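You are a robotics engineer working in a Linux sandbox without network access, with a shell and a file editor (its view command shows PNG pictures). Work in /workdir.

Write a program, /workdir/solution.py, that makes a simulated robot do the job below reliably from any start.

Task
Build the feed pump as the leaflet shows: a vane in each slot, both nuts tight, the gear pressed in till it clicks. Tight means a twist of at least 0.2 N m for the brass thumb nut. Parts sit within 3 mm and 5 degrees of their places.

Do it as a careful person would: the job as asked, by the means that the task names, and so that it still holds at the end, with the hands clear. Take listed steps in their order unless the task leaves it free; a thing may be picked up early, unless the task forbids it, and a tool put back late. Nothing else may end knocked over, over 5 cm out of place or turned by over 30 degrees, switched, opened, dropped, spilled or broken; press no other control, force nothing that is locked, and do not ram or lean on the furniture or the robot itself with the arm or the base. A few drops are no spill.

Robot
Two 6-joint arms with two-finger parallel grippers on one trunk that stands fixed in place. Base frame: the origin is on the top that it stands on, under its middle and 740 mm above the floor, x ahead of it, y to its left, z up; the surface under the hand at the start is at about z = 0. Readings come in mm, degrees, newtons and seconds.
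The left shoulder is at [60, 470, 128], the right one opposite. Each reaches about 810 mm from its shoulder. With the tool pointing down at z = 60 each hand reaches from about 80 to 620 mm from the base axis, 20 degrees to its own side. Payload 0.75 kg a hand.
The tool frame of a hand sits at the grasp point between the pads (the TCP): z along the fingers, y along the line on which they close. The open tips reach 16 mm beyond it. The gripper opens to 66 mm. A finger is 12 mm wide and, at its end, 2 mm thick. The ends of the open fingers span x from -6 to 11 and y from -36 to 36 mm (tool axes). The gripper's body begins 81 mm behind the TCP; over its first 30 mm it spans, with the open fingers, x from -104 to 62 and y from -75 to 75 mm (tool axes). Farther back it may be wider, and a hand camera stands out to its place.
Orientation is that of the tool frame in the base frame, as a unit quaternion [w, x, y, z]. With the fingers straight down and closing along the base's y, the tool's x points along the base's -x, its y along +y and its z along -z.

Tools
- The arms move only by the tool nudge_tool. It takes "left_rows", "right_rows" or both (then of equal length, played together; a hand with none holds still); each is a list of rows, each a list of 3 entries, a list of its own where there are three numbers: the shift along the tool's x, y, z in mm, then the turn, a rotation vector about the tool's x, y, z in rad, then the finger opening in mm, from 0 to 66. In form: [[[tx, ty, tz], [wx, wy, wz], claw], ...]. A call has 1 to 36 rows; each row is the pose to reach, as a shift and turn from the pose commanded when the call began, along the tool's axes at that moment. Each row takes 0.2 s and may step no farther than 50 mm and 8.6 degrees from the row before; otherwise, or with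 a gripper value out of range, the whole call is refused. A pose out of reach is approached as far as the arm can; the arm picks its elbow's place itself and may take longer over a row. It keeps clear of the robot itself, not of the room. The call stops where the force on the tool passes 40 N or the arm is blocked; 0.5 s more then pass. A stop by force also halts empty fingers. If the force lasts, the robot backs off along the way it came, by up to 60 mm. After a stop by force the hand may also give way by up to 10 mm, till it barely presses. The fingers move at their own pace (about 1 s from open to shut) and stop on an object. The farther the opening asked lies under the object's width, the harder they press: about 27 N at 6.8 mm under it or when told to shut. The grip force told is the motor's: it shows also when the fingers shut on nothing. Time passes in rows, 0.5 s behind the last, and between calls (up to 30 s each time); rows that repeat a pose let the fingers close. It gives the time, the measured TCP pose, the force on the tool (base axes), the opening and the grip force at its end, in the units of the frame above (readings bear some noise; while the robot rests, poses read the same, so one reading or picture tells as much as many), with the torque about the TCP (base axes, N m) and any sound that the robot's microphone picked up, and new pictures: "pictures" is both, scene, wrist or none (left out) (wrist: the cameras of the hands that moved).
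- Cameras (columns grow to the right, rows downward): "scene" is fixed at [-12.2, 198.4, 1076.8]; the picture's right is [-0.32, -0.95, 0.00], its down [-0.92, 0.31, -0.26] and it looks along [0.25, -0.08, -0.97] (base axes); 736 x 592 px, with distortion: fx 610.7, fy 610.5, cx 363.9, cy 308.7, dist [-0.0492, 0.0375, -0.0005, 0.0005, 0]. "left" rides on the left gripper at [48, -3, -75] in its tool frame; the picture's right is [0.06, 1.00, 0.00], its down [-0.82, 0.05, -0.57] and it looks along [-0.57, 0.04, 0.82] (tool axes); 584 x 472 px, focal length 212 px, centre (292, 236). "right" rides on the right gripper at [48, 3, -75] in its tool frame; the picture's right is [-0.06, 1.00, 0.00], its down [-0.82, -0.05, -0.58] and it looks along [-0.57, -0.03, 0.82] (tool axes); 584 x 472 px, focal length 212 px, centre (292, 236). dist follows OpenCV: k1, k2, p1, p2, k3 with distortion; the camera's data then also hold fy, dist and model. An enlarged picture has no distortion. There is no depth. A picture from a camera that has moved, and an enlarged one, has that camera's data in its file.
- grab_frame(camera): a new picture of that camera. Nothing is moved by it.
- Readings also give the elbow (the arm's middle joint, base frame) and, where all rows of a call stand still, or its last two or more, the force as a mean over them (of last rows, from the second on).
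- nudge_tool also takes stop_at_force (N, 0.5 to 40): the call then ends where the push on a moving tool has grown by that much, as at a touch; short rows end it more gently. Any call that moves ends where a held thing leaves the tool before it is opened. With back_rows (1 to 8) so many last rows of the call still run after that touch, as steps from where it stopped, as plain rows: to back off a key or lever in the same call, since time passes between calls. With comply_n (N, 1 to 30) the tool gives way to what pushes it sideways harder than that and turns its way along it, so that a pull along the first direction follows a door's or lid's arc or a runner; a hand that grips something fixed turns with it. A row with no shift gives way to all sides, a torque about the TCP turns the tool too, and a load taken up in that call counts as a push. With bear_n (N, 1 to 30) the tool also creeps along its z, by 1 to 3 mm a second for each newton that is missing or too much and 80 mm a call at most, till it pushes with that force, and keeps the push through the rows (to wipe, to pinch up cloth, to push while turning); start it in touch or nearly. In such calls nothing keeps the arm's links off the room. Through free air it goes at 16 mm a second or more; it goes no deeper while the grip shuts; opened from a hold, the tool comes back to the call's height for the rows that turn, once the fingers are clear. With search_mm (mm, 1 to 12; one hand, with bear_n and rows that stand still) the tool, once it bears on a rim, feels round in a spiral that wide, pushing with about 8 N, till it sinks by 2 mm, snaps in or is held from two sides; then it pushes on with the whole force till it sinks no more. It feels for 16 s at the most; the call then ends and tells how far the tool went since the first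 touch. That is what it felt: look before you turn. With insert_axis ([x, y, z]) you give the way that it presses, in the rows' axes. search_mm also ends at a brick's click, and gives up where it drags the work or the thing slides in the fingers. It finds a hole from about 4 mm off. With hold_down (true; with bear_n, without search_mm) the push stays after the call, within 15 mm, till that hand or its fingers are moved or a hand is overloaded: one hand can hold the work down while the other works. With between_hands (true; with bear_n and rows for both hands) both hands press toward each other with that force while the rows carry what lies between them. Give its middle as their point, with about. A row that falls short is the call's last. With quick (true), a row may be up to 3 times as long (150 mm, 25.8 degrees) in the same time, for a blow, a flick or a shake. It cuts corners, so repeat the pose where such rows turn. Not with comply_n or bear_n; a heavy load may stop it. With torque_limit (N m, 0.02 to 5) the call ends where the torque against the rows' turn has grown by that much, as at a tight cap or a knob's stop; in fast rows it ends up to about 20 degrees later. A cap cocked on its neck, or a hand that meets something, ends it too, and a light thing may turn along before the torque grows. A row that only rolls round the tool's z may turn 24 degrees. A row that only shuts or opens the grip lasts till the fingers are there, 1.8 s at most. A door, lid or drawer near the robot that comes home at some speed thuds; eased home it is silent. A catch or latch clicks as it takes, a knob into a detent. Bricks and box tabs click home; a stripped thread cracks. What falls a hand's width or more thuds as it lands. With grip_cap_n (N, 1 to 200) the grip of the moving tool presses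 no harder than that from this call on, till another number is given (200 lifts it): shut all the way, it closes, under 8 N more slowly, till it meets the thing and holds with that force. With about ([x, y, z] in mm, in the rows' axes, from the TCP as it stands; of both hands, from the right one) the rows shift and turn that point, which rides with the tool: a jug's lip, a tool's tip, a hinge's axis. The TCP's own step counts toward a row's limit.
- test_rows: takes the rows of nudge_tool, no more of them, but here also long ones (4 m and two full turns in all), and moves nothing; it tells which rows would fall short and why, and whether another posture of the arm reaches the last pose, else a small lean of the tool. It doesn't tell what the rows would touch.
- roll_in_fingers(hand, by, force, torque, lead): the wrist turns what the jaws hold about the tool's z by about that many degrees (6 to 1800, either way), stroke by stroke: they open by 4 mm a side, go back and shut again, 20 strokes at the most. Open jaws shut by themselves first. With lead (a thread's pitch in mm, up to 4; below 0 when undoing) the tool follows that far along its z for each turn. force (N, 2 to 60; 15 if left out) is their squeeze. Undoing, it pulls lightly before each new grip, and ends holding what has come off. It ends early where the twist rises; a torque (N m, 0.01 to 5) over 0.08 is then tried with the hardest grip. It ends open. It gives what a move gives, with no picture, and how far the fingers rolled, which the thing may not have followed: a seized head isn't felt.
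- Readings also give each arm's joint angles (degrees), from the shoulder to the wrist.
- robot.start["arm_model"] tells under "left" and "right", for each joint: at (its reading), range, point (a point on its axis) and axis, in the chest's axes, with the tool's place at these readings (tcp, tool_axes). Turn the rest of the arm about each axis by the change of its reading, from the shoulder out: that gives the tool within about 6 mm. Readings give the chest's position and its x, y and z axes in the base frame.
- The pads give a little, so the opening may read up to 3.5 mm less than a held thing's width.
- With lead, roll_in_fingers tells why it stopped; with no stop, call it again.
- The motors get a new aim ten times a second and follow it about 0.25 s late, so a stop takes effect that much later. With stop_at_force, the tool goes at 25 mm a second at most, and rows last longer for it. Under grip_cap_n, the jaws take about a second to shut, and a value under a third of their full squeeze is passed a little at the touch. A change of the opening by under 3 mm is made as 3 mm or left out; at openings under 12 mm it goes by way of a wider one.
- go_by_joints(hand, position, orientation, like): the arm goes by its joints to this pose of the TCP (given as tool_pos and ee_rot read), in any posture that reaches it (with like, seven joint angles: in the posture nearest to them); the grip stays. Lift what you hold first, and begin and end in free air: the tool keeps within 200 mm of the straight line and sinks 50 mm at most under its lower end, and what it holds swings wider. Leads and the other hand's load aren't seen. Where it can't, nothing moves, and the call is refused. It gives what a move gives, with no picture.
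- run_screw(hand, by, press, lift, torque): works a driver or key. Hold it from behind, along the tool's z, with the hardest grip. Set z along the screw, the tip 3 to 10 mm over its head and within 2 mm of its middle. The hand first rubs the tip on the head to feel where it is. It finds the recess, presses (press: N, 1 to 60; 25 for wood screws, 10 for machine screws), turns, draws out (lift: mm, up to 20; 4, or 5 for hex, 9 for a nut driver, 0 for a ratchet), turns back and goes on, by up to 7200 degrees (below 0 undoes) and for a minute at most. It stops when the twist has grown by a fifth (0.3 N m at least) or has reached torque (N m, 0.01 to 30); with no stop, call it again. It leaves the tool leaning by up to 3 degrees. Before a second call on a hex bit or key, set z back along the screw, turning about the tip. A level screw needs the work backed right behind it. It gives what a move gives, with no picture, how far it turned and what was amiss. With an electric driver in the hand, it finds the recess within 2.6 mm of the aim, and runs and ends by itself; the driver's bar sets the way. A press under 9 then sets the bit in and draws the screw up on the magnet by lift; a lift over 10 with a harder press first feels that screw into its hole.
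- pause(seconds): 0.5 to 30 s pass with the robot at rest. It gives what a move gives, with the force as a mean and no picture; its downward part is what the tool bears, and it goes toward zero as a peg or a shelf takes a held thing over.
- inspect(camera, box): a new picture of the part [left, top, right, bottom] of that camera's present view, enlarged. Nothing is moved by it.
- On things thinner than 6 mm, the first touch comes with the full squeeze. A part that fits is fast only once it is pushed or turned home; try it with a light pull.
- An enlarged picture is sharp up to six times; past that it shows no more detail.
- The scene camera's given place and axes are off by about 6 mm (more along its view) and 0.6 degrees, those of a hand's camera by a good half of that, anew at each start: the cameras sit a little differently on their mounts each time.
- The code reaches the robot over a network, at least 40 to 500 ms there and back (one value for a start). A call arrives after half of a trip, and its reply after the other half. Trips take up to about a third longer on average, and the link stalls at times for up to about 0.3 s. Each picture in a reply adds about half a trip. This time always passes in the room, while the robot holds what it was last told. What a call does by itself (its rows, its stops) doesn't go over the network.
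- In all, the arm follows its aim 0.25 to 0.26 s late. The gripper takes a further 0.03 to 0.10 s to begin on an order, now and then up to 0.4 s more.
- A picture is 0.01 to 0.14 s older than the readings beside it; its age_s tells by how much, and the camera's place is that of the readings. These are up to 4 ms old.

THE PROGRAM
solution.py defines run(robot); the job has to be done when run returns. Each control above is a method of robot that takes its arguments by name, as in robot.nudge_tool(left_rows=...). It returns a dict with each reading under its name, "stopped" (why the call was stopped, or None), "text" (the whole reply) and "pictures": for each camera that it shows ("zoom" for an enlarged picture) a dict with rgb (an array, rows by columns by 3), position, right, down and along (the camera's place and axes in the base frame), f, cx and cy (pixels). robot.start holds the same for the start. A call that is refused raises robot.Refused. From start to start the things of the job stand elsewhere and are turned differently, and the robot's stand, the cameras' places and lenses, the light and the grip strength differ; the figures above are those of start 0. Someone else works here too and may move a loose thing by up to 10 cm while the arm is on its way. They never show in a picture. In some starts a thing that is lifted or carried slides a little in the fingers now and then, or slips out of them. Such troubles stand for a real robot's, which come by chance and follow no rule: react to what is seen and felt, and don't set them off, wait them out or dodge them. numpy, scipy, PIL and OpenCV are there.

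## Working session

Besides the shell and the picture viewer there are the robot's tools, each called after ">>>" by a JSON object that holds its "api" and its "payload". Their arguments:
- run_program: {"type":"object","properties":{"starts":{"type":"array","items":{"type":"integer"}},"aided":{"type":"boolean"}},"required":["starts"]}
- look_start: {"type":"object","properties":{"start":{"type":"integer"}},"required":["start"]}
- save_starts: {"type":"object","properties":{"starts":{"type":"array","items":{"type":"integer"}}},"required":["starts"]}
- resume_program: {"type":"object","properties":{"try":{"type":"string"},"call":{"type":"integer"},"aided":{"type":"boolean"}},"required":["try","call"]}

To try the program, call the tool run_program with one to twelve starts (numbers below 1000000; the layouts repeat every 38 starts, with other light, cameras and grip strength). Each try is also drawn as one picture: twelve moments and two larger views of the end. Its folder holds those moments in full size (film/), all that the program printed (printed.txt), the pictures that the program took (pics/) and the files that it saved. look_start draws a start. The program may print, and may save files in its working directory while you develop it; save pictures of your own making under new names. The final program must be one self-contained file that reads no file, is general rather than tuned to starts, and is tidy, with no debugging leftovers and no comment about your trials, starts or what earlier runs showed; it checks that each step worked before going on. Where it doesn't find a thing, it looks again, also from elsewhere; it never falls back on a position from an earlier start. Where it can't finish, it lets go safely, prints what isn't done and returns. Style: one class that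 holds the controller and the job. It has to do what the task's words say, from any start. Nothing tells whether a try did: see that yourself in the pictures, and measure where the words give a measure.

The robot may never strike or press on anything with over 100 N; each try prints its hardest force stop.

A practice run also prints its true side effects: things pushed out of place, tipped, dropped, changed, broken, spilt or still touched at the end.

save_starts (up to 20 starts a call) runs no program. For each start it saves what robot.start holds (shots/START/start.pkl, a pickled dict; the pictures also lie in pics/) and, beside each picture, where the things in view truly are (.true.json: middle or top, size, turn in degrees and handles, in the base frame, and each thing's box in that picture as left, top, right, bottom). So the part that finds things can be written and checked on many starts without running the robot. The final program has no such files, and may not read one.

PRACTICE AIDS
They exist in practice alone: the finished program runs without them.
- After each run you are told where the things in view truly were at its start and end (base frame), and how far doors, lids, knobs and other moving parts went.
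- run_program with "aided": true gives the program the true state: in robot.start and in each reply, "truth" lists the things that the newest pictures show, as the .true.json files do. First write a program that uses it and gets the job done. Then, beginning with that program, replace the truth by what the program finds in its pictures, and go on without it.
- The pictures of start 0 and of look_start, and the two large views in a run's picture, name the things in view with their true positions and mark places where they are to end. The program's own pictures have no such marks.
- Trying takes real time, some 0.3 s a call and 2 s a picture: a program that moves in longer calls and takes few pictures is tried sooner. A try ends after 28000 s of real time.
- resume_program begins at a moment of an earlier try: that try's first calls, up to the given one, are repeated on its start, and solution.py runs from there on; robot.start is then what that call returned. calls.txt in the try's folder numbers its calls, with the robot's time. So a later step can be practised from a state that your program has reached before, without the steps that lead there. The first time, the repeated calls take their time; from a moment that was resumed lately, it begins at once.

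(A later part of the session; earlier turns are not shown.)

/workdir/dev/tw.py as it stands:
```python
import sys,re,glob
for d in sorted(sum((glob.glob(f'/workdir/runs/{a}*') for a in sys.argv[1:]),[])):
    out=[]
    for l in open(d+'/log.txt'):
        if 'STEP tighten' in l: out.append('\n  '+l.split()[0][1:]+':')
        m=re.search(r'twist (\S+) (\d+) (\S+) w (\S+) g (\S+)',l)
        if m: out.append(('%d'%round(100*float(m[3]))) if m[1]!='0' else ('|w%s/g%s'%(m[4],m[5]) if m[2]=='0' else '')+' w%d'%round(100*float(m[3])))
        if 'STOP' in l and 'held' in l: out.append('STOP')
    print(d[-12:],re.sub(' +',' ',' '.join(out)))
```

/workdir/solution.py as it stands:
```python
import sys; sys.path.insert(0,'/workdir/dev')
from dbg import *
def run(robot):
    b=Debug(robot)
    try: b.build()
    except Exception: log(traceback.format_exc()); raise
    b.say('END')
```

>>> {"api": "run_program", "payload": {"starts": [304,286,256]}}

```text
start 304: the program ran to its end; ended at 1249 s after 711 calls; force stops 0; side effects: none; picture: runs/063_start304/film.png
truly, at the start (base frame, mm): feed pump block middle [340.0, 167.0, 41.0], turned -131.0 degrees; bronze wear plate middle [391.0, 395.0, 15.0], turned -77.0 degrees; pump liner middle [203.0, 336.0, 10.0], turned -86.0 degrees; pump rotor middle [440.0, -156.0, 20.0], turned 142.0 degrees; pump vane middle [216.0, -57.0, 10.0], turned -131.0 degrees; pump vane middle [224.0, 147.0, 10.0], turned 92.0 degrees; pump vane middle [88.0, 6.0, 10.0], turned -150.0 degrees; pump vane middle [230.0, 193.0, 10.0], turned 45.0 degrees; pump cover middle [135.0, 141.0, 5.0], turned 168.0 degrees; brass thumb nut middle [169.0, -8.0, 8.0], turned -122.0 degrees; brass thumb nut middle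 [441.0, 9.0, 8.0], turned -14.0 degrees; drive gear middle [199.0, -130.0, 21.0], turned 156.0 degrees; shaft rack middle [370.0, -50.0, 13.0], turned -90.0 degrees; vane rack middle [290.0, -50.0, 6.0], turned -90.0 degrees; leaflet middle [581.0, 159.0, 133.0], turned -88.0 degrees; plate rest middle [391.0, 395.0, 6.0], turned -77.0 degrees
truly, at the end (base frame, mm): feed pump block middle [341.0, 167.0, 41.0], turned -131.0 degrees; bronze wear plate middle [341.0, 166.0, 35.0], turned -130.0 degrees; pump liner middle [341.0, 167.0, 47.0], turned -131.0 degrees; pump rotor middle [343.0, 169.0, 37.0], turned 139.0 degrees; pump vane middle [332.0, 157.0, 47.0], turned -130.0 degrees; pump vane middle [355.0, 158.0, 47.0], turned 139.0 degrees; pump vane middle [332.0, 179.0, 47.0], turned 139.0 degrees; pump cover middle [341.0, 167.0, 62.0], turned -131.0 degrees; brass thumb nut middle [365.0, 195.0, 74.0], turned -114.0 degrees; brass thumb nut middle [317.0, 139.0, 74.0], turned -74.0 degrees; drive gear middle [343.0, 169.0, 64.0], turned 140.0 degrees; sooty nozzle middle [275.0, -650.0, 121.0], turned -90.0 degrees; scrap tray middle [275.0, -465.0, 13.0], turned -90.0 degrees; plate rest middle [391.0, 395.0, 6.0], turned -77.0 degrees; leaflet middle [569.0, -650.0, 133.0], turned -90.0 degrees; new nozzle middle [275.0, -800.0, 27.0], turned -90.0 degrees
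Setback: the vane is not where it was
The pump is built.

start 286: the program ran to its end; ended at 1261 s after 728 calls; force stops 0; side effects: none; picture: runs/063_start286/film.png
truly, at the start (base frame, mm): feed pump block middle [196.0, 80.0, 41.0], turned 55.0 degrees; bronze wear plate middle [300.0, 260.0, 15.0], turned -98.0 degrees; pump liner middle [346.0, 96.0, 10.0], turned -177.0 degrees; pump rotor middle [490.0, -134.0, 20.0], turned 55.0 degrees; pump vane middle [167.0, -112.0, 10.0], turned 109.0 degrees; pump vane middle [363.0, -2.0, 10.0], turned -88.0 degrees; pump vane middle [305.0, -36.0, 10.0], turned 50.0 degrees; pump cover middle [60.0, 256.0, 5.0], turned 87.0 degrees; brass thumb nut middle [228.0, -51.0, 8.0], turned -166.0 degrees; brass thumb nut middle [425.0, -310.0, 8.0], turned -166.0 degrees; drive gear middle [27.0, -178.0, 21.0], turned 12.0 degrees; shaft rack middle [370.0, -150.0, 13.0], turned -90.0 degrees; plate rest middle [300.0, 260.0, 6.0], turned -98.0 degrees; vane rack middle [290.0, -150.0, 6.0], turned -90.0 degrees; leaflet middle [589.0, 148.0, 133.0], turned -80.0 degrees
truly, at the end (base frame, mm): feed pump block middle [200.0, 82.0, 41.0], turned 53.0 degrees; bronze wear plate middle [200.0, 82.0, 35.0], turned 53.0 degrees; pump liner middle [200.0, 82.0, 47.0], turned 53.0 degrees; pump vane middle [210.0, 70.0, 47.0], turned 143.0 degrees; pump vane middle [185.0, 89.0, 47.0], turned -38.0 degrees; pump cover middle [200.0, 81.0, 62.0], turned 53.0 degrees; brass thumb nut middle [222.0, 111.0, 74.0], turned 168.0 degrees; brass thumb nut middle [177.0, 52.0, 74.0], turned 163.0 degrees; drive gear middle [198.0, 79.0, 64.0], turned 3.0 degrees; scrap tray middle [275.0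, -565.0, 13.0], turned -90.0 degrees; sooty nozzle middle [275.0, -750.0, 121.0], turned -90.0 degrees; vane rack middle [290.0, -150.0, 6.0], turned -90.0 degrees; shaft rack middle [370.0, -150.0, 13.0], turned -90.0 degrees; plate rest middle [300.0, 260.0, 6.0], turned -98.0 degrees
The pump is built.

start 256: the program ran to its end; ended at 1358 s after 791 calls; force stops 0; side effects: none; picture: runs/063_start256/film.png
truly, at the start (base frame, mm): feed pump block middle [352.0, 85.0, 41.0], turned 176.0 degrees; bronze wear plate middle [374.0, 332.0, 15.0], turned -77.0 degrees; pump liner middle [151.0, 187.0, 10.0], turned -153.0 degrees; pump rotor middle [219.0, -107.0, 20.0], turned -55.0 degrees; pump vane middle [449.0, -13.0, 10.0], turned 13.0 degrees; pump vane middle [40.0, -68.0, 10.0], turned 128.0 degrees; pump vane middle [306.0, 20.0, 10.0], turned -118.0 degrees; pump vane middle [229.0, -13.0, 10.0], turned 111.0 degrees; pump cover middle [252.0, 422.0, 5.0], turned 134.0 degrees; brass thumb nut middle [90.0, 1.0, 8.0], turned 16.0 degrees; brass thumb nut middle [448.0, -58.0, 8.0], turned 142.0 degrees; drive gear middle [155.0, 101.0, 21.0], turned -103.0 degrees; shaft rack middle [370.0, -100.0, 13.0], turned -90.0 degrees; vane rack middle [290.0, -100.0, 6.0], turned -90.0 degrees; plate rest middle [374.0, 332.0, 6.0], turned -77.0 degrees; leaflet middle [611.0, 12.0, 133.0], turned -95.0 degrees
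truly, at the end (base frame, mm): feed pump block middle [352.0, 85.0, 41.0], turned 176.0 degrees; bronze wear plate middle [352.0, 84.0, 35.0], turned 176.0 degrees; pump liner middle [353.0, 84.0, 47.0], turned -4.0 degrees; pump vane middle [341.0, 85.0, 47.0], turned 176.0 degrees; pump vane middle [354.0, 69.0, 47.0], turned -93.0 degrees; pump cover middle [352.0, 84.0, 62.0], turned 176.0 degrees; brass thumb nut middle [316.0, 88.0, 74.0], turned -167.0 degrees; brass thumb nut middle [389.0, 82.0, 74.0], turned 25.0 degrees; drive gear middle [355.0, 84.0, 64.0], turned -80.0 degrees; scrap tray middle [275.0, -515.0, 13.0], turned -90.0 degrees; sooty nozzle middle [275.0, -700.0, 121.0], turned -90.0 degrees; plate rest middle [374.0, 332.0, 6.0], turned -77.0 degrees; leaflet middle [569.0, -700.0, 133.0], turned -90.0 degrees; vane rack middle [290.0, -100.0, 6.0], turned -90.0 degrees; shaft rack middle [370.0, -100.0, 13.0], turned -90.0 degrees
The pump is built.
```

```bash
cd /workdir; cp pump.py solution.py; python dev/tw.py 063 060 | cut -c1-330
```

```text
060_start264 
 432: 3 3 6 5 6 6 7 3 4 3 6 2 5 2 8 5 5 2 3 4 8 4 6 4 4 4 6 7 12 |w24.5/g28.6 w4 w16 w22 w17 w16 w14 w13 w17 w27 w27 10 |w24.8/g27.9 w-2 w8 w9 w15 w21 w23 w17 w9 w21 w21 13 |w24.8/g28.2 w0 w13 w9 w5 w21 w18 w16 w12 w13 w20 12 |w24.8/g27.7 w-6 w17 w7 w8 w14 w17 w21 w13 w11 w23 12 |w24.8/g28.4 w-1 w18 w12 w12 w12 w25 w20 w17 w11 w
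 583: 3 5 9 6 6 3 6 3 4 3 5 7 5 2 2 0 1 4 6 2 3 -2 1 3 1 0 2 7 9 20 |w24.8/g28.0 w1 w16 w8 w12 w16 w25 w20 w17 w9 w12 14 |w24.8/g28.1 w0 w17 w14 w17 w11 w21 w22 w18 w15 w10 14 |w24.8/g27.8 w4 w21 w16 w11 w11 w13 w23 w27 w16 w13 13 |w24.5/g28.4 w-2 w26 w19 w17 w11 w10 w17 w26 w22 w19 5 6 19 |w24.5/g27.9 w-3 w21 w30 w27 w14 w21 w2
060_start274 
 390: 7 5 2 5 1 4 7 6 2 2 5 5 7 5 4 4 4 -1 3 4 2 4 4 5 4 2 1 3 3 13 |w24.8/g28.1 w0 w12 w8 w12 w16 w22 w21 w18 w15 w19 10 |w24.6/g27.8 w2 w21 w19 w15 w15 w13 w15 w26 w26 w19 4 6 10 |w24.6/g27.5 w1 w17 w27 w20 w11 w16 w20 w5 w16 w19 7 8 8 9 10 |w24.6/g27.7 w-1 w15 w29 w22 w11 w16 w23 w25 w14 w15 13 |w24.3/g27.6 w-1 w13 w23 w30 w2
 548: 6 3 2 5 2 3 3 2 2 5 4 4 5 1 7 2 2 4 0 6 0 2 3 3 5 4 2 3 11 |w24.8/g27.6 w4 w11 w16 w17 w13 w11 w12 w16 w22 w17 9 8 13 |w24.3/g28.4 w4 w13 w27 w24 w23 w23 w15 w23 w21 w9 12 |w24.6/g28.4 w0 w12 w13 w19 w20 w27 w9 w17 w22 w27 9 16 |w24.6/g27.7 w-8 w17 w10 w19 w25 w27 w22 w12 w20 w24 15 |w24.6/g28.0 w2 w15 w12 w20 w21 w29 w23 
060_start275 
 382: 3 7 3 3 6 4 0 3 4 8 1 3 -1 3 2 2 4 4 1 2 5 2 2 -1 4 1 3 5 8 8 10 |w24.5/g27.0 w4 w18 w22 w24 w24 w32 
 479: 1 4 5 3 1 0 3 4 5 7 0 7 3 2 7 5 3 4 1 0 3 1 3 3 4 5 0 5 12 |w24.6/g27.1 w-8 w16 w13 w19 w25 w27 w27 w35 STOP
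060_start276 
 401: 3 5 7 4 2 7 4 5 -1 5 4 3 1 1 4 5 2 2 2 4 7 2 7 3 4 6 -1 4 6 2 10 |w24.6/g33.2 w2 w9 w16 w15 w16 w24 w18 w22 w26 w29 18 |w24.8/g33.4 w5 w24 w16 w20 w27 w32 
 519: 6 0 1 1 6 5 3 -1 2 2 6 0 4 6 2 2 1 5 5 4 -1 7 3 4 8 3 4 1 9 10 |w24.6/g33.1 w-1 w19 w16 w25 w32
060_start277 STOP 
 411: 6 5 4 2 2 1 3 2 1 4 2 2 -1 6 9 3 7 7 6 4 3 4 2 1 1 5 3 -1 4 3 7 13 |w24.5/g33.3 w-3 w19 w20 w21 w24 w26 w21 w17 w12 w21 19 |w24.8/g33.0 w2 w18 w12 w14 w18 w25 w21 w17 w14 w17 16 |w24.8/g32.7 w8 w18 w14 w10 w9 w26 w28 w22 w13 w14 16 |w24.6/g32.6 w1 w25 w19 w16 w9 w17 w30 w22 w21 w19 12 |w24.6/g32.9 w10 w25 w21 w15 w11 w12 w
 584: 4 2 2 2 6 2 2 2 4 3 6 3 7 6 7 3 0 4 1 3 4 4 2 5 7 5 3 6 7 15 |w24.8/g33.4 w-2 w13 w8 w18 w19 w20 w25 w24 w22 w22 8 9 8 8 7 14 |w24.5/g32.6 w1 w29 w24 w22 w16 w12 w14 w27 w24 w22 5 9 13 |w24.5/g33.3 w-1 w24 w26 w19 w16 w14 w12 w19 w32 STOP
060_start278 STOP 
 481: 5 4 8 9 3 5 0 4 2 6 2 3 5 6 2 5 3 3 4 2 3 6 5 3 4 2 6 7 18 |w25.0/g23.9 w1 w16 w23 w13 w15 w12 w14 w17 w22 w20 7 12 |w24.6/g24.2 w2 w17 w23 w29 w23 w15 w24 w24 w17 w20 14 |w24.6/g23.8 w0 w14 w17 w29 w27 w28 w16 w17 w25 w12 14 |w24.6/g24.3 w1 w16 w18 w23 w29 w30 w17 w23 w20 w31 
 640: 2 4 5 2 -2 4 5 4 7 4 1 3 4 5 4 5 7 4 4 1 3 5 1 5 2 6 3 6 13 |w25.0/g23.6 w-4 w10 w13 w17 w21 w20 w26 w20 w17 w15 11 |w24.6/g23.5 w1 w24 w20 w15 w15 w23 w6 w15 w22 w14 16 |w24.5/g23.2 w0 w23 w28 w21 w9 w14 w23 w25 w16 w17 3 16 |w24.6/g24.2 w-7 w18 w24 w24 w21 w16 w21 w22 w12 w10 12 |w24.6/g24.5 w-2 w17 w19 w28 w24 w16 w20 w
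060_start279 STOP 
 424: 3 5 3 5 3 4 6 0 5 4 0 2 0 4 2 1 3 6 8 5 4 7 7 0 3 3 5 10 |w24.6/g33.5 w4 w4 w7 w11 w19 w19 w27 w22 w17 w20 16 |w25.0/g33.0 w0 w20 w19 w11 w19 w22 w24 w23 w10 w16 13 |w24.6/g32.7 w4 w26 w20 w17 w12 w18 w25 w29 w17 w18 10 |w24.6/g32.9 w-3 w33 
 559: 9 3 2 4 5 2 3 3 3 7 1 3 0 2 6 5 1 3 3 4 7 6 5 4 0 3 4 6 17 |w24.2/g32.8 w5 w17 w23 w24 w15 w19 w21 w26 w28 w35 STOP
060_start280 
 386: 4 4 0 6 5 6 4 2 2 3 1 7 6 -1 2 0 6 0 4 6 5 7 0 1 -1 4 7 9 4 6 8 6 14 |w24.4/g24.9 w-2 w13 w15 w22 w22 w26 w21 w20 w18 w21 18 |w24.6/g24.9 w3 w21 w19 w15 w15 w16 w25 w23 w11 w15 13 |w24.4/g25.0 w-5 w27 w17 w20 w14 w15 w24 w24 w23 w13 7 17 |w24.6/g24.9 w-2 w21 w25 w23 w13 w11 w16 w23 w28 w25 9 10 |w24.6/g24.8 w-3 w15 w23 w21
 550: 4 4 7 3 5 4 5 6 6 1 8 5 5 0 1 5 5 2 6 1 4 3 4 10 |w24.6/g24.2 w-2 w3 w1 w4 w1 w0 w4 w3 w-1 w4 5 3 10 |w24.6/g24.8 w4 w11 w9 w15 w19 w24 w19 w22 w12 w22 15 |w24.4/g24.5 w-5 w22 w16 w13 w10 w13 w20 w26 w26 w18 8 20 |w24.6/g24.9 w-7 w16 w24 w20 w16 w11 w15 w24 w22 w29 9 8 9 12 |w24.9/g25.0 w-6 w14 w23 w21 w16 w16 w12 w22 w22 
060_start281 STOP 
 443: 3 5 7 5 3 3 3 4 4 2 1 5 3 3 4 3 5 -1 3 4 -3 6 3 4 3 3 5 4 9 11 |w24.6/g23.2 w-2 w13 w11 w15 w16 w20 w23 w23 w28 w17 11 |w24.6/g23.1 w0 w23 w18 w14 w10 w9 w14 w23 w26 w28 6 11 |w24.6/g23.0 w-6 w18 w24 w15 w20 w17 w10 w23 w28 w26 7 10 |w25.0/g22.6 w-1 w14 w20 w18 w19 w19 w17 w17 w24 w26 10 |w25.0/g23.4 w-2 w11 w12 w25 w21 w1
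 631: 5 8 1 6 7 3 5 5 2 6 6 6 2 2 6 2 2 6 3 6 2 1 4 5 4 2 4 6 1 3 6 10 |w25.0/g23.4 w1 w15 w14 w11 w7 w15 w19 w23 w20 w17 10 |w24.6/g23.2 w-7 w17 w26 w25 w12 w15 w19 w24 w14 w18 11 |w24.6/g23.3 w-7 w16 w21 w21 w22 w9 w20 w22 w6 w14 13 |w24.6/g23.2 w-4 w16 w22 w24 w25 w23 w13 w17 w25 w9 8 13 |w24.6/g22.9 w-1 w11 w16 w25 w25 w24 w
060_start282 STOP 
 436: 5 4 5 3 5 4 3 0 2 0 4 4 4 1 0 2 4 -1 0 4 6 3 0 4 1 6 6 4 13 |w24.3/g33.3 w-2 w13 w18 w23 w24 w23 w18 w13 w9 w19 13 |w24.8/g33.2 w3 w16 w7 w14 w26 w24 w24 w14 w15 w17 18 |w24.8/g33.6 w-1 w19 w12 w7 w17 w25 w17 w19 w13 w14 10 |w24.6/g33.4 w-4 w14 w18 w8 w8 w19 w24 w22 w15 w8 15 |w24.6/g33.4 w2 w25 w24 w13 w7 w14 w25 w20 w19 
 618: 2 0 4 7 5 1 4 1 2 5 3 2 0 6 5 1 4 2 4 4 5 0 3 3 4 3 4 3 6 5 5 10 |w24.6/g32.3 w-1 w11 w19 w19 w22 w24 w22 w18 w13 w17 13 |w24.8/g32.8 w-6 w21 w14 w10 w13 w19 w24 w20 w14 w10 15 |w24.6/g32.6 w-2 w23 w19 w16 w9 w19 w30 w23 w13 w15 8 13 |w24.6/g32.9 w10 w27 w25 w15 w18 w26 w8 w14 w21 w22 12 |w24.3/g32.7 w1 w26 w27 w10 w15 w24
060_start283 STOP 
 404: 6 1 4 8 2 -1 6 4 6 3 7 -1 2 7 6 9 5 6 6 3 4 8 1 4 2 2 3 2 14 |w24.2/g32.9 w2 w22 w22 w21 w20 w14 w18 w23 w27 w31 STOP STOP
060_start284 STOP 
 395: 4 0 2 3 3 5 4 6 3 2 2 3 1 4 -2 1 6 9 7 4 4 4 -1 3 4 0 7 -2 16 |w24.3/g33.1 w-7 w17 w24 w26 w20 w14 w13 w24 w29 w28 10 |w25.0/g32.9 w2 w13 w16 w23 w27 w28 w21 w17 w24 w35 
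 506: 3 3 6 4 0 4 1 6 3 -1 8 0 2 7 1 2 0 3 4 2 6 2 -1 6 3 3 3 5 6 0 5 11 |w25.0/g32.7 w2 w15 w19 w23 w21 w19 w6 w12 w23 w26 12 |w24.3/g33.2 w-4 w10 w22 w25 w29 w26 w15 w14 w22 w29 15 |w24.6/g32.9 w0 w16 w18 w20 w31 w34
063_start256 
 428: 4 3 2 4 8 1 2 2 4 4 5 4 6 1 2 3 6 4 2 1 3 7 2 3 3 2 3 2 4 7 0 13 |w24.9/g29.0 w8 w17 w-3 w14 w19 w22 w25 w21 w18 w13 11 |w24.6/g28.9 w-1 w23 w29 w14 w15 w8 w14 w22 w19 w17 9 8 16 |w24.5/g28.9 w3 w19 w26 w24 w11 w15 w24 w7 w10 w20 13 |w24.5/g29.0 w-4 w18 w22 w27 w27 w13 w18 w22 w13 w16 7 11 |w24.5/g29.0 w1 w16 w25 w27 w27 w
 621: 6 7 7 2 2 2 3 2 5 5 6 5 4 5 6 3 5 4 4 3 4 6 7 4 4 2 5 3 3 5 7 19 |w24.8/g29.4 w-5 w9 w13 w23 w23 w21 w13 w16 w16 w26 9 20 |w24.9/g28.6 w1 w14 w10 w13 w19 w20 w18 w14 w11 w19 15 |w24.9/g28.7 w2 w15 w13 w12 w16 w25 w14 w18 w12 w19 15 |w24.8/g28.9 w-2 w18 w16 w7 w16 w20 w21 w21 w10 w10 15 |w24.8/g29.4 w-2 w19 w15 w13 w17 w19 
063_start286 
 373: 1 4 5 4 5 5 1 2 -3 6 2 3 5 5 5 8 8 1 5 6 3 5 3 3 1 1 1 8 13 |w24.6/g30.0 w1 w14 w17 w12 w15 w21 w23 w27 w23 w15 6 11 |w24.6/g30.1 w-7 w15 w21 w23 w16 w14 w12 w21 w29 w27 7 7 12 |w24.6/g30.3 w-1 w15 w17 w19 w21 w9 w19 w15 w-3 w8 4 15 |w24.6/g30.0 w-4 w12 w13 w19 w19 w7 w15 w25 w-1 w6 7 8 13 |w23.9/g30.4 w1 w12 w11 w0 w3 w13
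 542: 4 1 1 2 2 4 3 1 5 8 5 8 4 3 5 7 5 5 3 4 4 1 4 3 2 6 1 0 7 2 11 |w24.6/g30.1 w-3 w9 w14 w13 w9 w14 w12 w22 w24 w22 7 16 |w24.8/g30.0 w-3 w10 w16 w22 w24 w19 w15 w11 w19 w24 10 |w24.8/g30.4 w-1 w10 w8 w19 w20 w20 w17 w13 w14 w25 12 |w24.8/g29.5 w-4 w10 w8 w10 w20 w20 w14 w11 w13 w25 9 18 |w24.8/g29.2 w3 w16 w7 w11 w12 w26 w1
063_start304 
 404: 3 3 5 6 2 2 2 4 4 4 6 4 3 5 4 4 3 6 -1 2 4 1 6 2 7 6 -2 5 5 6 16 |w24.7/g28.9 w1 w11 w13 w14 w13 w21 w24 w26 w22 w10 6 14 |w24.3/g28.7 w-5 w21 w19 w17 w13 w10 w17 w27 w25 w25 6 6 8 18 |w24.7/g29.3 w-5 w15 w28 w21 w20 w9 w8 w20 w31 w27 
 534: 5 4 4 0 7 2 1 2 3 6 4 3 6 3 2 5 5 1 6 1 4 4 4 4 3 6 6 1 6 18 |w25.1/g29.0 w3 w12 w10 w8 w12 w19 w22 w21 w19 w14 12 |w24.7/g28.7 w6 w25 w21 w13 w8 w11 w17 w17 w17 w16 11 |w24.7/g29.6 w4 w24 w22 w20 w13 w7 w10 w18 w19 w13 7 4 16 |w24.3/g29.2 w5 w30 w31 w27 w11 w19 w23 w12 w12 w24
```

```bash
cd /workdir; cat dev/exp_twist.py; echo ------; cat dev/exp_wring.py; for d in runs/*/; do if cmp -s $d/solution.py dev/exp_wring.py || cmp -s $d/solution.py dev/exp_twist.py; then echo $d; fi; done; grep -l -E "roll_in_fingers" runs/*/calls.txt | tr '\n' ' '
```

```text
import sys; sys.path.insert(0,'/workdir/dev')
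from dbg import *
CP='/workdir/runs/032_start95/cp_10.pkl'
def twist(b,arm,rows,**k):
    r=b.note(b.robot.nudge_tool(**{arm.hand+'_rows':[[[0,0,0],[0,0,float(a*DEG)],float(o)] for a,o in rows]},**k))
    arm.aim=arm.aim+np.eye(6)[5]*rows[-1][0]*DEG; arm.opening=rows[-1][1]
    return r
def run(robot):
    b=Debug.resumed(robot,CP); b.note(robot.start)
    nut=b.fitted('nut')[-1]
    arm,yaw=b.best_approach(lambda arm,yaw:max(b.pose_cost(arm,b.nut_grasp(b.place_of(nut),yaw-back*DEG),40,nut,20,1.3) for back in (0,65,130,192)))
    grasp=lambda h=0,y=0:raised(b.nut_grasp(b.place_of(nut),yaw+y),h)
    b.travel(arm,grasp(30)); b.confirm(arm,b.block); b.sight(arm,nut); arm.opening=36
    b.glide(arm,grasp(16),8); b.settle(arm,grasp(16),within=(1,3,DEG)); b.lower(arm,grasp(-4),7,2.5); b.settle(arm,grasp(-4),within=(.6,1,.8*DEG),free=False)
    h=arm.hand
    def show(tag):
        c=carry(b.tool(arm),(0,0,16))-carry(b.place_of(nut),(0,0,0))
        b.say(tag,'tq',b.reply[h+'_wrist_torque'],'f',b.reply[h+'_ft_force'],'w',b.width(arm),'g',b.reply[h+'_grasp_force'],'lag',((arm.aim-arm.joints)/DEG).round(2),'axis',c.round(1))
    show('start'); b.say(arm.joints/DEG); b.true_things('nut','block')
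    for k in range(16):
        twist(b,arm,[(0,23.3)]+[(24*i,23.3) for i in range(1,9)]); show(f'stroke {k}')
        tq=abs(b.reply[h+'_wrist_torque'][2])
        twist(b,arm,[(0,34)]+[(-24*i,34) for i in range(1,9)]); show('   back')
        if k%2 or tq>.09: b.true_things('nut','block')
        if tq>.09 and k>7: break
    twist(b,arm,[(0,0)]); show('hard')
    for k in range(24):
        twist(b,arm,[(1 if k<12 else 3,0)]); show(f'fine {k}')
        if k%4==3: b.true_things('nut','block')
    twist(b,arm,[(-3,0)]); show('unload'); twist(b,arm,[(0,40)]); show('open')
    b.withdraw(arm); b.true_things('nut','block')
------
import sys; sys.path.insert(0,'/workdir/dev')
from dbg import *
CP='/workdir/runs/040_start115/cp_13.pkl'
class X(Debug):
    def truth(s,arm,tag):
        s.robot.grab_frame(camera=arm.hand); T=s.robot.truth; c=s.place_of(s.nut)[:2,3]
        n=min((t for t in T if 'nut' in t['name']),key=lambda t:np.linalg.norm(c-t['centre'][:2])); b=[t for t in T if 'block' in t['name']]
        log('T',tag,'nut-block',round((n['yaw']-b[0]['yaw'])%360) if b else None,'nut',n['yaw'],n['centre'],'block',b and (b[0]['yaw'],b[0]['centre'][:2]),'w',s.width(arm))
    def rows(s,arm,angles,opening,**k):
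        r=s.note(s.robot.nudge_tool(**{arm.hand+'_rows':[[[0,0,0],[0,0,float(a*DEG)],float(opening)] for a in angles]},**k))
        arm.aim=arm.aim-np.eye(6)[5]*angles[-1]*DEG*np.sign(arm.axes[5,2]); arm.opening=opening
        if r['stopped']: arm.aim=arm.joints; arm.in_step=False
        return round(100*r[arm.hand+'_wrist_torque'][2])
    def run_down(s,arm,nut,grasp):
        s.nut=nut; centre=lambda: s.settle(arm,grasp,(0,0,TIP[2]),(.8,1.5,1.5*DEG),4,False)
        while True:
            centre()
            if s.stroke(arm,nut) and nut.turned>10*STROKE: break
        s.truth(arm,'light')
        centre(); s.rows(arm,[0],0); s.rows(arm,[-10,-20,-20,-20],0); s.truth(arm,'loosened')
        for k in range(16):
            t=s.rows(arm,[2.5]*3,0); s.truth(arm,f'fine {k} tq {t}')
        s.rows(arm,[0],36); s.rows(arm,[-20]*3,36); s.truth(arm,'open')
        for k in range(3):
            centre(); t=s.wring(arm); s.truth(arm,f'wring {t}')
        for name,angles,k in [('medium',[8,16,24,32,32,32],{})]*3+[('fast',[23,46,46,46],{})]*3+[('quick',[25,50,50,50],dict(quick=True))]*2:
            centre(); s.rows(arm,[0],0); t=s.rows(arm,angles,0,**k); s.rows(arm,[0],36); s.rows(arm,np.linspace(0,-angles[-1],4)[1:].tolist()+[-angles[-1]]*2,36); s.truth(arm,f'{name} {t}')
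        raise SystemExit
def run(robot):
    b=X.resumed(robot,CP); b.note(robot.start)
    try: b.tighten(b.fitted('nut')[-1])
    except SystemExit: pass
runs/033_start95/
runs/041_start115/
runs/021_start70/calls.txt runs/022_start70/calls.txt runs/023_start70/calls.txt runs/028_start48/calls.txt runs/032_start48/calls.txt runs/032_start84/calls.txt runs/032_start87/calls.txt runs/032_start95/calls.txt 
```

```bash
cd /workdir; grep -E "^T |twist" runs/041_start115/log.txt | tail -90 | cut -c1-150 | grep "^T"; echo; grep -E "fine|hard|unload|open|TRUE|true" runs/033_start95/log.txt | cut -c1-170 | tail -48
```

```text
T light nut-block 42 nut -48.0 [300.0, 137.0, 74.0] block (-90.0, [300.0, 100.0]) w 35.9
T loosened nut-block 62 nut -28.0 [300.0, 137.0, 75.0] block (-90.0, [300.0, 100.0]) w 24.7
T fine 0 tq 4 nut-block 60 nut -30.0 [300.0, 137.0, 75.0] block (-90.0, [300.0, 100.0]) w 24.7
T fine 1 tq 4 nut-block 57 nut -33.0 [300.0, 137.0, 75.0] block (-90.0, [300.0, 100.0]) w 24.7
T fine 2 tq 3 nut-block 55 nut -35.0 [300.0, 137.0, 75.0] block (-90.0, [300.0, 100.0]) w 24.7
T fine 3 tq 3 nut-block 52 nut -38.0 [300.0, 137.0, 75.0] block (-90.0, [300.0, 100.0]) w 24.7
T fine 4 tq 1 nut-block 50 nut -40.0 [300.0, 137.0, 75.0] block (-90.0, [300.0, 100.0]) w 24.7
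T fine 5 tq 8 nut-block 48 nut -42.0 [300.0, 137.0, 75.0] block (-90.0, [300.0, 100.0]) w 24.7
T fine 6 tq 4 nut-block 45 nut -45.0 [300.0, 137.0, 75.0] block (-90.0, [300.0, 100.0]) w 24.7
T fine 7 tq 9 nut-block 43 nut -47.0 [300.0, 137.0, 75.0] block (-90.0, [300.0, 100.0]) w 24.7
T fine 8 tq 9 nut-block 41 nut -49.0 [300.0, 137.0, 74.0] block (-90.0, [300.0, 100.0]) w 24.7
T fine 9 tq 7 nut-block 38 nut -52.0 [300.0, 137.0, 74.0] block (-90.0, [300.0, 100.0]) w 24.7
T fine 10 tq 13 nut-block 36 nut -54.0 [300.0, 137.0, 74.0] block (-90.0, [300.0, 100.0]) w 24.7
T fine 11 tq 17 nut-block 33 nut -57.0 [300.0, 137.0, 74.0] block (-90.0, [300.0, 100.0]) w 24.7
T fine 12 tq 15 nut-block 31 nut -59.0 [300.0, 137.0, 74.0] block (-90.0, [300.0, 100.0]) w 24.7
T fine 13 tq 19 nut-block 30 nut -60.0 [300.0, 137.0, 74.0] block (-90.0, [300.0, 100.0]) w 24.7
T fine 14 tq 25 nut-block 29 nut -61.0 [300.0, 137.0, 74.0] block (-90.0, [300.0, 100.0]) w 24.7
T fine 15 tq 24 nut-block 27 nut -63.0 [300.0, 137.0, 74.0] block (-90.0, [300.0, 100.0]) w 24.7
T open nut-block 27 nut -63.0 [300.0, 137.0, 74.0] block (-90.0, [300.0, 100.0]) w 35.6
T wring 0.2 nut-block 25 nut -65.0 [300.0, 137.0, 74.0] block (-90.0, [300.0, 100.0]) w 35.6
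T wring 0.23 nut-block 22 nut -68.0 [300.0, 137.0, 74.0] block (-90.0, [300.0, 100.0]) w 36.4
T wring 0.2 nut-block 21 nut -69.0 [300.0, 137.0, 74.0] block (-90.0, [300.0, 100.0]) w 35.6
T medium 23 nut-block 21 nut -70.0 [301.0, 137.0, 74.0] block (-91.0, [300.0, 100.0]) w 36.1
T medium 22 nut-block 20 nut -71.0 [301.0, 137.0, 74.0] block (-91.0, [301.0, 100.0]) w 36.1
T medium 22 nut-block 20 nut -71.0 [301.0, 137.0, 74.0] block (-91.0, [301.0, 100.0]) w 36.1
T fast 14 nut-block 20 nut -73.0 [305.0, 136.0, 74.0] block (-93.0, [303.0, 99.0]) w 35.6
T fast 13 nut-block 18 nut -75.0 [306.0, 136.0, 74.0] block (-93.0, [304.0, 100.0]) w 35.9
T fast 22 nut-block 15 nut -80.0 [309.0, 136.0, 74.0] block (-95.0, [306.0, 99.0]) w 35.9
T quick 2 nut-block 15 nut -82.0 [314.0, 134.0, 74.0] block (-97.0, [309.0, 98.0]) w 35.9
T quick 2 nut-block 15 nut -82.0 [314.0, 138.0, 74.0] block (-97.0, [310.0, 101.0]) w 35.9

[386 t656 r457] hard tq [-0.08, -0.13, 0.03] f [-3.1, 3.6, -0.2] w 24.5 g 32.7 lag [ 0.01 -1.54  0.   -0.08 -0.3   0.26] axis [0.  0.4 1.8]
[387 t657 r458] fine 0 tq [0.11, 0.2, 0.06] f [0.3, -2.0, 4.6] w 24.5 g 33.1 lag [ 0.01 -1.52 -0.04 -0.08 -0.27  1.26] axis [0.  0.4 1.8]
[388 t658 r460] fine 1 tq [0.19, 0.22, 0.24] f [1.1, -2.0, 4.3] w 24.5 g 32.9 lag [ 0.01 -1.51 -0.06 -0.08 -0.24  2.44] axis [0.1 0.4 1.8]
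[389 t659 r461] fine 2 tq [0.18, 0.18, 0.26] f [1.2, -2.1, 5.6] w 24.5 g 32.8 lag [ 0.01 -1.49 -0.1  -0.09 -0.2   4.53] axis [0.1 0.3 1.8]
[390 t660 r463] fine 3 tq [0.14, 0.16, 0.25] f [-0.7, -1.7, 5.0] w 24.5 g 33.0 lag [ 0.01 -1.46 -0.15 -0.08 -0.17  6.34] axis [0.  0.4 1.8]
[391 t660 r464]    TRUE block [332.0, 38.0, 41.0] 123.0 tilt 0 [0.0, 82.0]
[391 t660 r464]    TRUE nut [137.0, -291.0, 8.0] 170.0 tilt 0 [0.0, 15.0]
[391 t660 r464]    TRUE nut [352.0, 7.0, 74.0] 45.0 tilt 0 [67.0, 82.0]
[392 t661 r466] fine 4 tq [0.17, 0.15, 0.31] f [0.4, -2.0, 4.0] w 24.5 g 33.4 lag [-0.01 -1.47 -0.12 -0.04 -0.18  8.35] axis [0.1 0.4 1.8]
[393 t662 r468] fine 5 tq [-0.07, -0.04, 0.3] f [-0.4, -0.4, -0.2] w 24.5 g 32.7 lag [-0.01 -1.47 -0.12 -0.04 -0.18 10.56] axis [0.1 0.4 1.8]
[394 t662 r469] fine 6 tq [-0.04, 0.0, 0.35] f [-0.2, 0.5, 0.0] w 24.5 g 32.5 lag [-0.01 -1.48 -0.1  -0.03 -0.21 12.29] axis [0.  0.4 1.8]
[395 t663 r471] fine 7 tq [-0.07, 0.01, 0.36] f [-3.1, 3.8, 0.1] w 24.5 g 32.8 lag [-0.02 -1.49 -0.09  0.02 -0.24 14.48] axis [0.1 0.5 1.8]
[396 t663 r472]    TRUE block [332.0, 38.0, 41.0] 123.0 tilt 0 [0.0, 82.0]
[396 t663 r472]    TRUE nut [137.0, -291.0, 8.0] 170.0 tilt 0 [0.0, 15.0]
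[396 t663 r472]    TRUE nut [352.0, 7.0, 74.0] 42.0 tilt 0 [67.0, 82.0]
[397 t664 r473] fine 8 tq [0.19, 0.19, 0.34] f [2.8, -3.6, 6.8] w 24.5 g 32.7 lag [-0.01 -1.38 -0.32 -0.03 -0.02 16.22] axis [0.1 0.5 1.7]
[398 t665 r475] fine 9 tq [-0.11, -0.05, 0.32] f [-0.8, 1.3, 1.1] w 24.5 g 33.4 lag [-0.   -1.37 -0.31 -0.04 -0.02 18.24] axis [0.1 0.5 1.8]
[399 t666 r476] fine 10 tq [-0.12, -0.04, 0.37] f [-0.1, 1.1, -0.2] w 24.5 g 32.8 lag [-0.02 -1.37 -0.32  0.01 -0.02 20.24] axis [0.1 0.5 1.8]
[400 t667 r478] fine 11 tq [-0.1, -0.06, 0.35] f [0.3, 1.0, 0.0] w 24.5 g 32.3 lag [-0.02 -1.37 -0.32  0.01 -0.02 22.15] axis [0.1 0.5 1.8]
[401 t667 r479]    TRUE block [332.0, 38.0, 41.0] 123.0 tilt 0 [0.0, 82.0]
[401 t667 r479]    TRUE nut [137.0, -291.0, 8.0] 170.0 tilt 0 [0.0, 15.0]
[401 t667 r479]    TRUE nut [352.0, 7.0, 74.0] 39.0 tilt 0 [67.0, 82.0]
[402 t668 r480] fine 12 tq [-0.11, 0.0, 0.38] f [-1.0, 1.4, 0.6] w 24.6 g 32.8 lag [-0.02 -1.37 -0.3   0.04 -0.01 28.13] axis [0.2 0.4 1.8]
[403 t669 r482] fine 13 tq [-0.04, 0.01, 0.4] f [-1.0, 1.5, -0.9] w 24.8 g 33.3 lag [-0.03 -1.37 -0.3   0.05 -0.01 33.97] axis [0.2 0.4 1.8]
[404 t670 r483] fine 14 tq [0.04, 0.07, 0.39] f [0.6, 0.0, 0.2] w 24.8 g 33.5 lag [-0.02 -1.4  -0.25  0.1  -0.07 40.03] axis [0.4 0.6 1.8]
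[405 t671 r484] fine 15 tq [-0.03, 0.07, 0.33] f [0.0, 0.9, 0.5] w 24.8 g 33.0 lag [ 0.09 -1.41 -0.26 -0.01 -0.04 46.39] axis [1.  0.9 1.7]
[406 t671 r486]    TRUE block [332.0, 38.0, 41.0] 123.0 tilt 0 [0.0, 82.0]
[406 t671 r486]    TRUE nut [137.0, -291.0, 8.0] 170.0 tilt 0 [0.0, 15.0]
[406 t671 r486]    TRUE nut [352.0, 7.0, 74.0] 35.0 tilt 0 [67.0, 82.0]
[407 t672 r487] fine 16 tq [-0.06, -0.06, 0.22] f [-0.4, 1.2, 0.1] w 24.8 g 33.1 lag [ 0.06 -1.41 -0.23  0.16 -0.05 52.39] axis [1.3 1.  1.8]
[408 t673 r488] fine 17 tq [0.04, 0.07, 0.22] f [1.6, -2.6, -0.6] w 24.8 g 32.9 lag [ 0.15 -1.4  -0.24  0.03 -0.03 58.89] axis [1.7 1.2 1.9]
[409 t674 r490] fine 18 tq [0.04, 0.05, 0.18] f [1.6, -1.0, 0.1] w 24.8 g 32.9 lag [ 0.15 -1.44 -0.16  0.19 -0.07 65.04] axis [2.2 1.3 1.9]
[410 t675 r491] fine 19 tq [0.03, -0.03, 0.2] f [1.5, -1.5, 0.3] w 24.6 g 33.4 lag [ 0.19 -1.41 -0.21  0.05  0.02 70.83] axis [2.2 1.1 1.9]
[411 t675 r492]    TRUE block [332.0, 38.0, 41.0] 123.0 tilt 0 [0.0, 82.0]
[411 t675 r492]    TRUE nut [137.0, -291.0, 8.0] 170.0 tilt 0 [0.0, 15.0]
[411 t675 r492]    TRUE nut [352.0, 7.0, 74.0] 35.0 tilt 0 [67.0, 82.0]
[412 t676 r494] fine 20 tq [0.1, 0.04, 0.29] f [1.8, -1.0, 0.2] w 24.5 g 33.1 lag [ 0.18 -1.41 -0.22  0.18 -0.01 76.59] axis [2.5 1.5 1.9]
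[413 t677 r495] fine 21 tq [0.07, -0.01, 0.36] f [0.4, -0.9, 0.0] w 24.4 g 32.6 lag [ 0.24 -1.43 -0.18 -0.    0.   82.43] axis [2.5 1.3 1.9]
[414 t678 r497] fine 22 tq [0.11, 0.04, 0.33] f [1.8, -1.4, -0.1] w 24.3 g 32.7 lag [ 0.24 -1.42 -0.2   0.09  0.11 88.39] axis [3.  1.1 1.9]
[415 t679 r498] fine 23 tq [0.14, 0.14, 0.36] f [3.9, -5.2, 1.1] w 24.4 g 33.3 lag [ 0.25 -1.45 -0.16  0.08  0.14 94.35] axis [3.1 1.  1.8]
[416 t679 r499]    TRUE block [332.0, 38.0, 41.0] 123.0 tilt 0 [0.0, 82.0]
[416 t679 r499]    TRUE nut [137.0, -291.0, 8.0] 170.0 tilt 0 [0.0, 15.0]
[416 t679 r499]    TRUE nut [352.0, 7.0, 74.0] 34.0 tilt 0 [67.0, 82.0]
[417 t680 r501] unload tq [0.12, 0.03, -0.21] f [3.7, -3.4, 2.6] w 24.4 g 32.7 lag [ 0.24 -1.43 -0.2   0.09  0.17 91.4 ] axis [3.  0.9 1.8]
[418 t681 r502] open tq [0.07, 0.0, 0.01] f [2.0, -3.2, 1.3] w 40.4 g 0.1 lag [ 0.2  -1.43 -0.22  0.03  0.21 90.42] axis [2.6 0.6 1.7]
[421 t688 r505]    TRUE block [332.0, 38.0, 41.0] 123.0 tilt 0 [0.0, 82.0]
[421 t688 r505]    TRUE nut [137.0, -291.0, 8.0] 170.0 tilt 0 [0.0, 15.0]
[421 t688 r505]    TRUE nut [352.0, 7.0, 74.0] 34.0 tilt 0 [67.0, 82.0]
```

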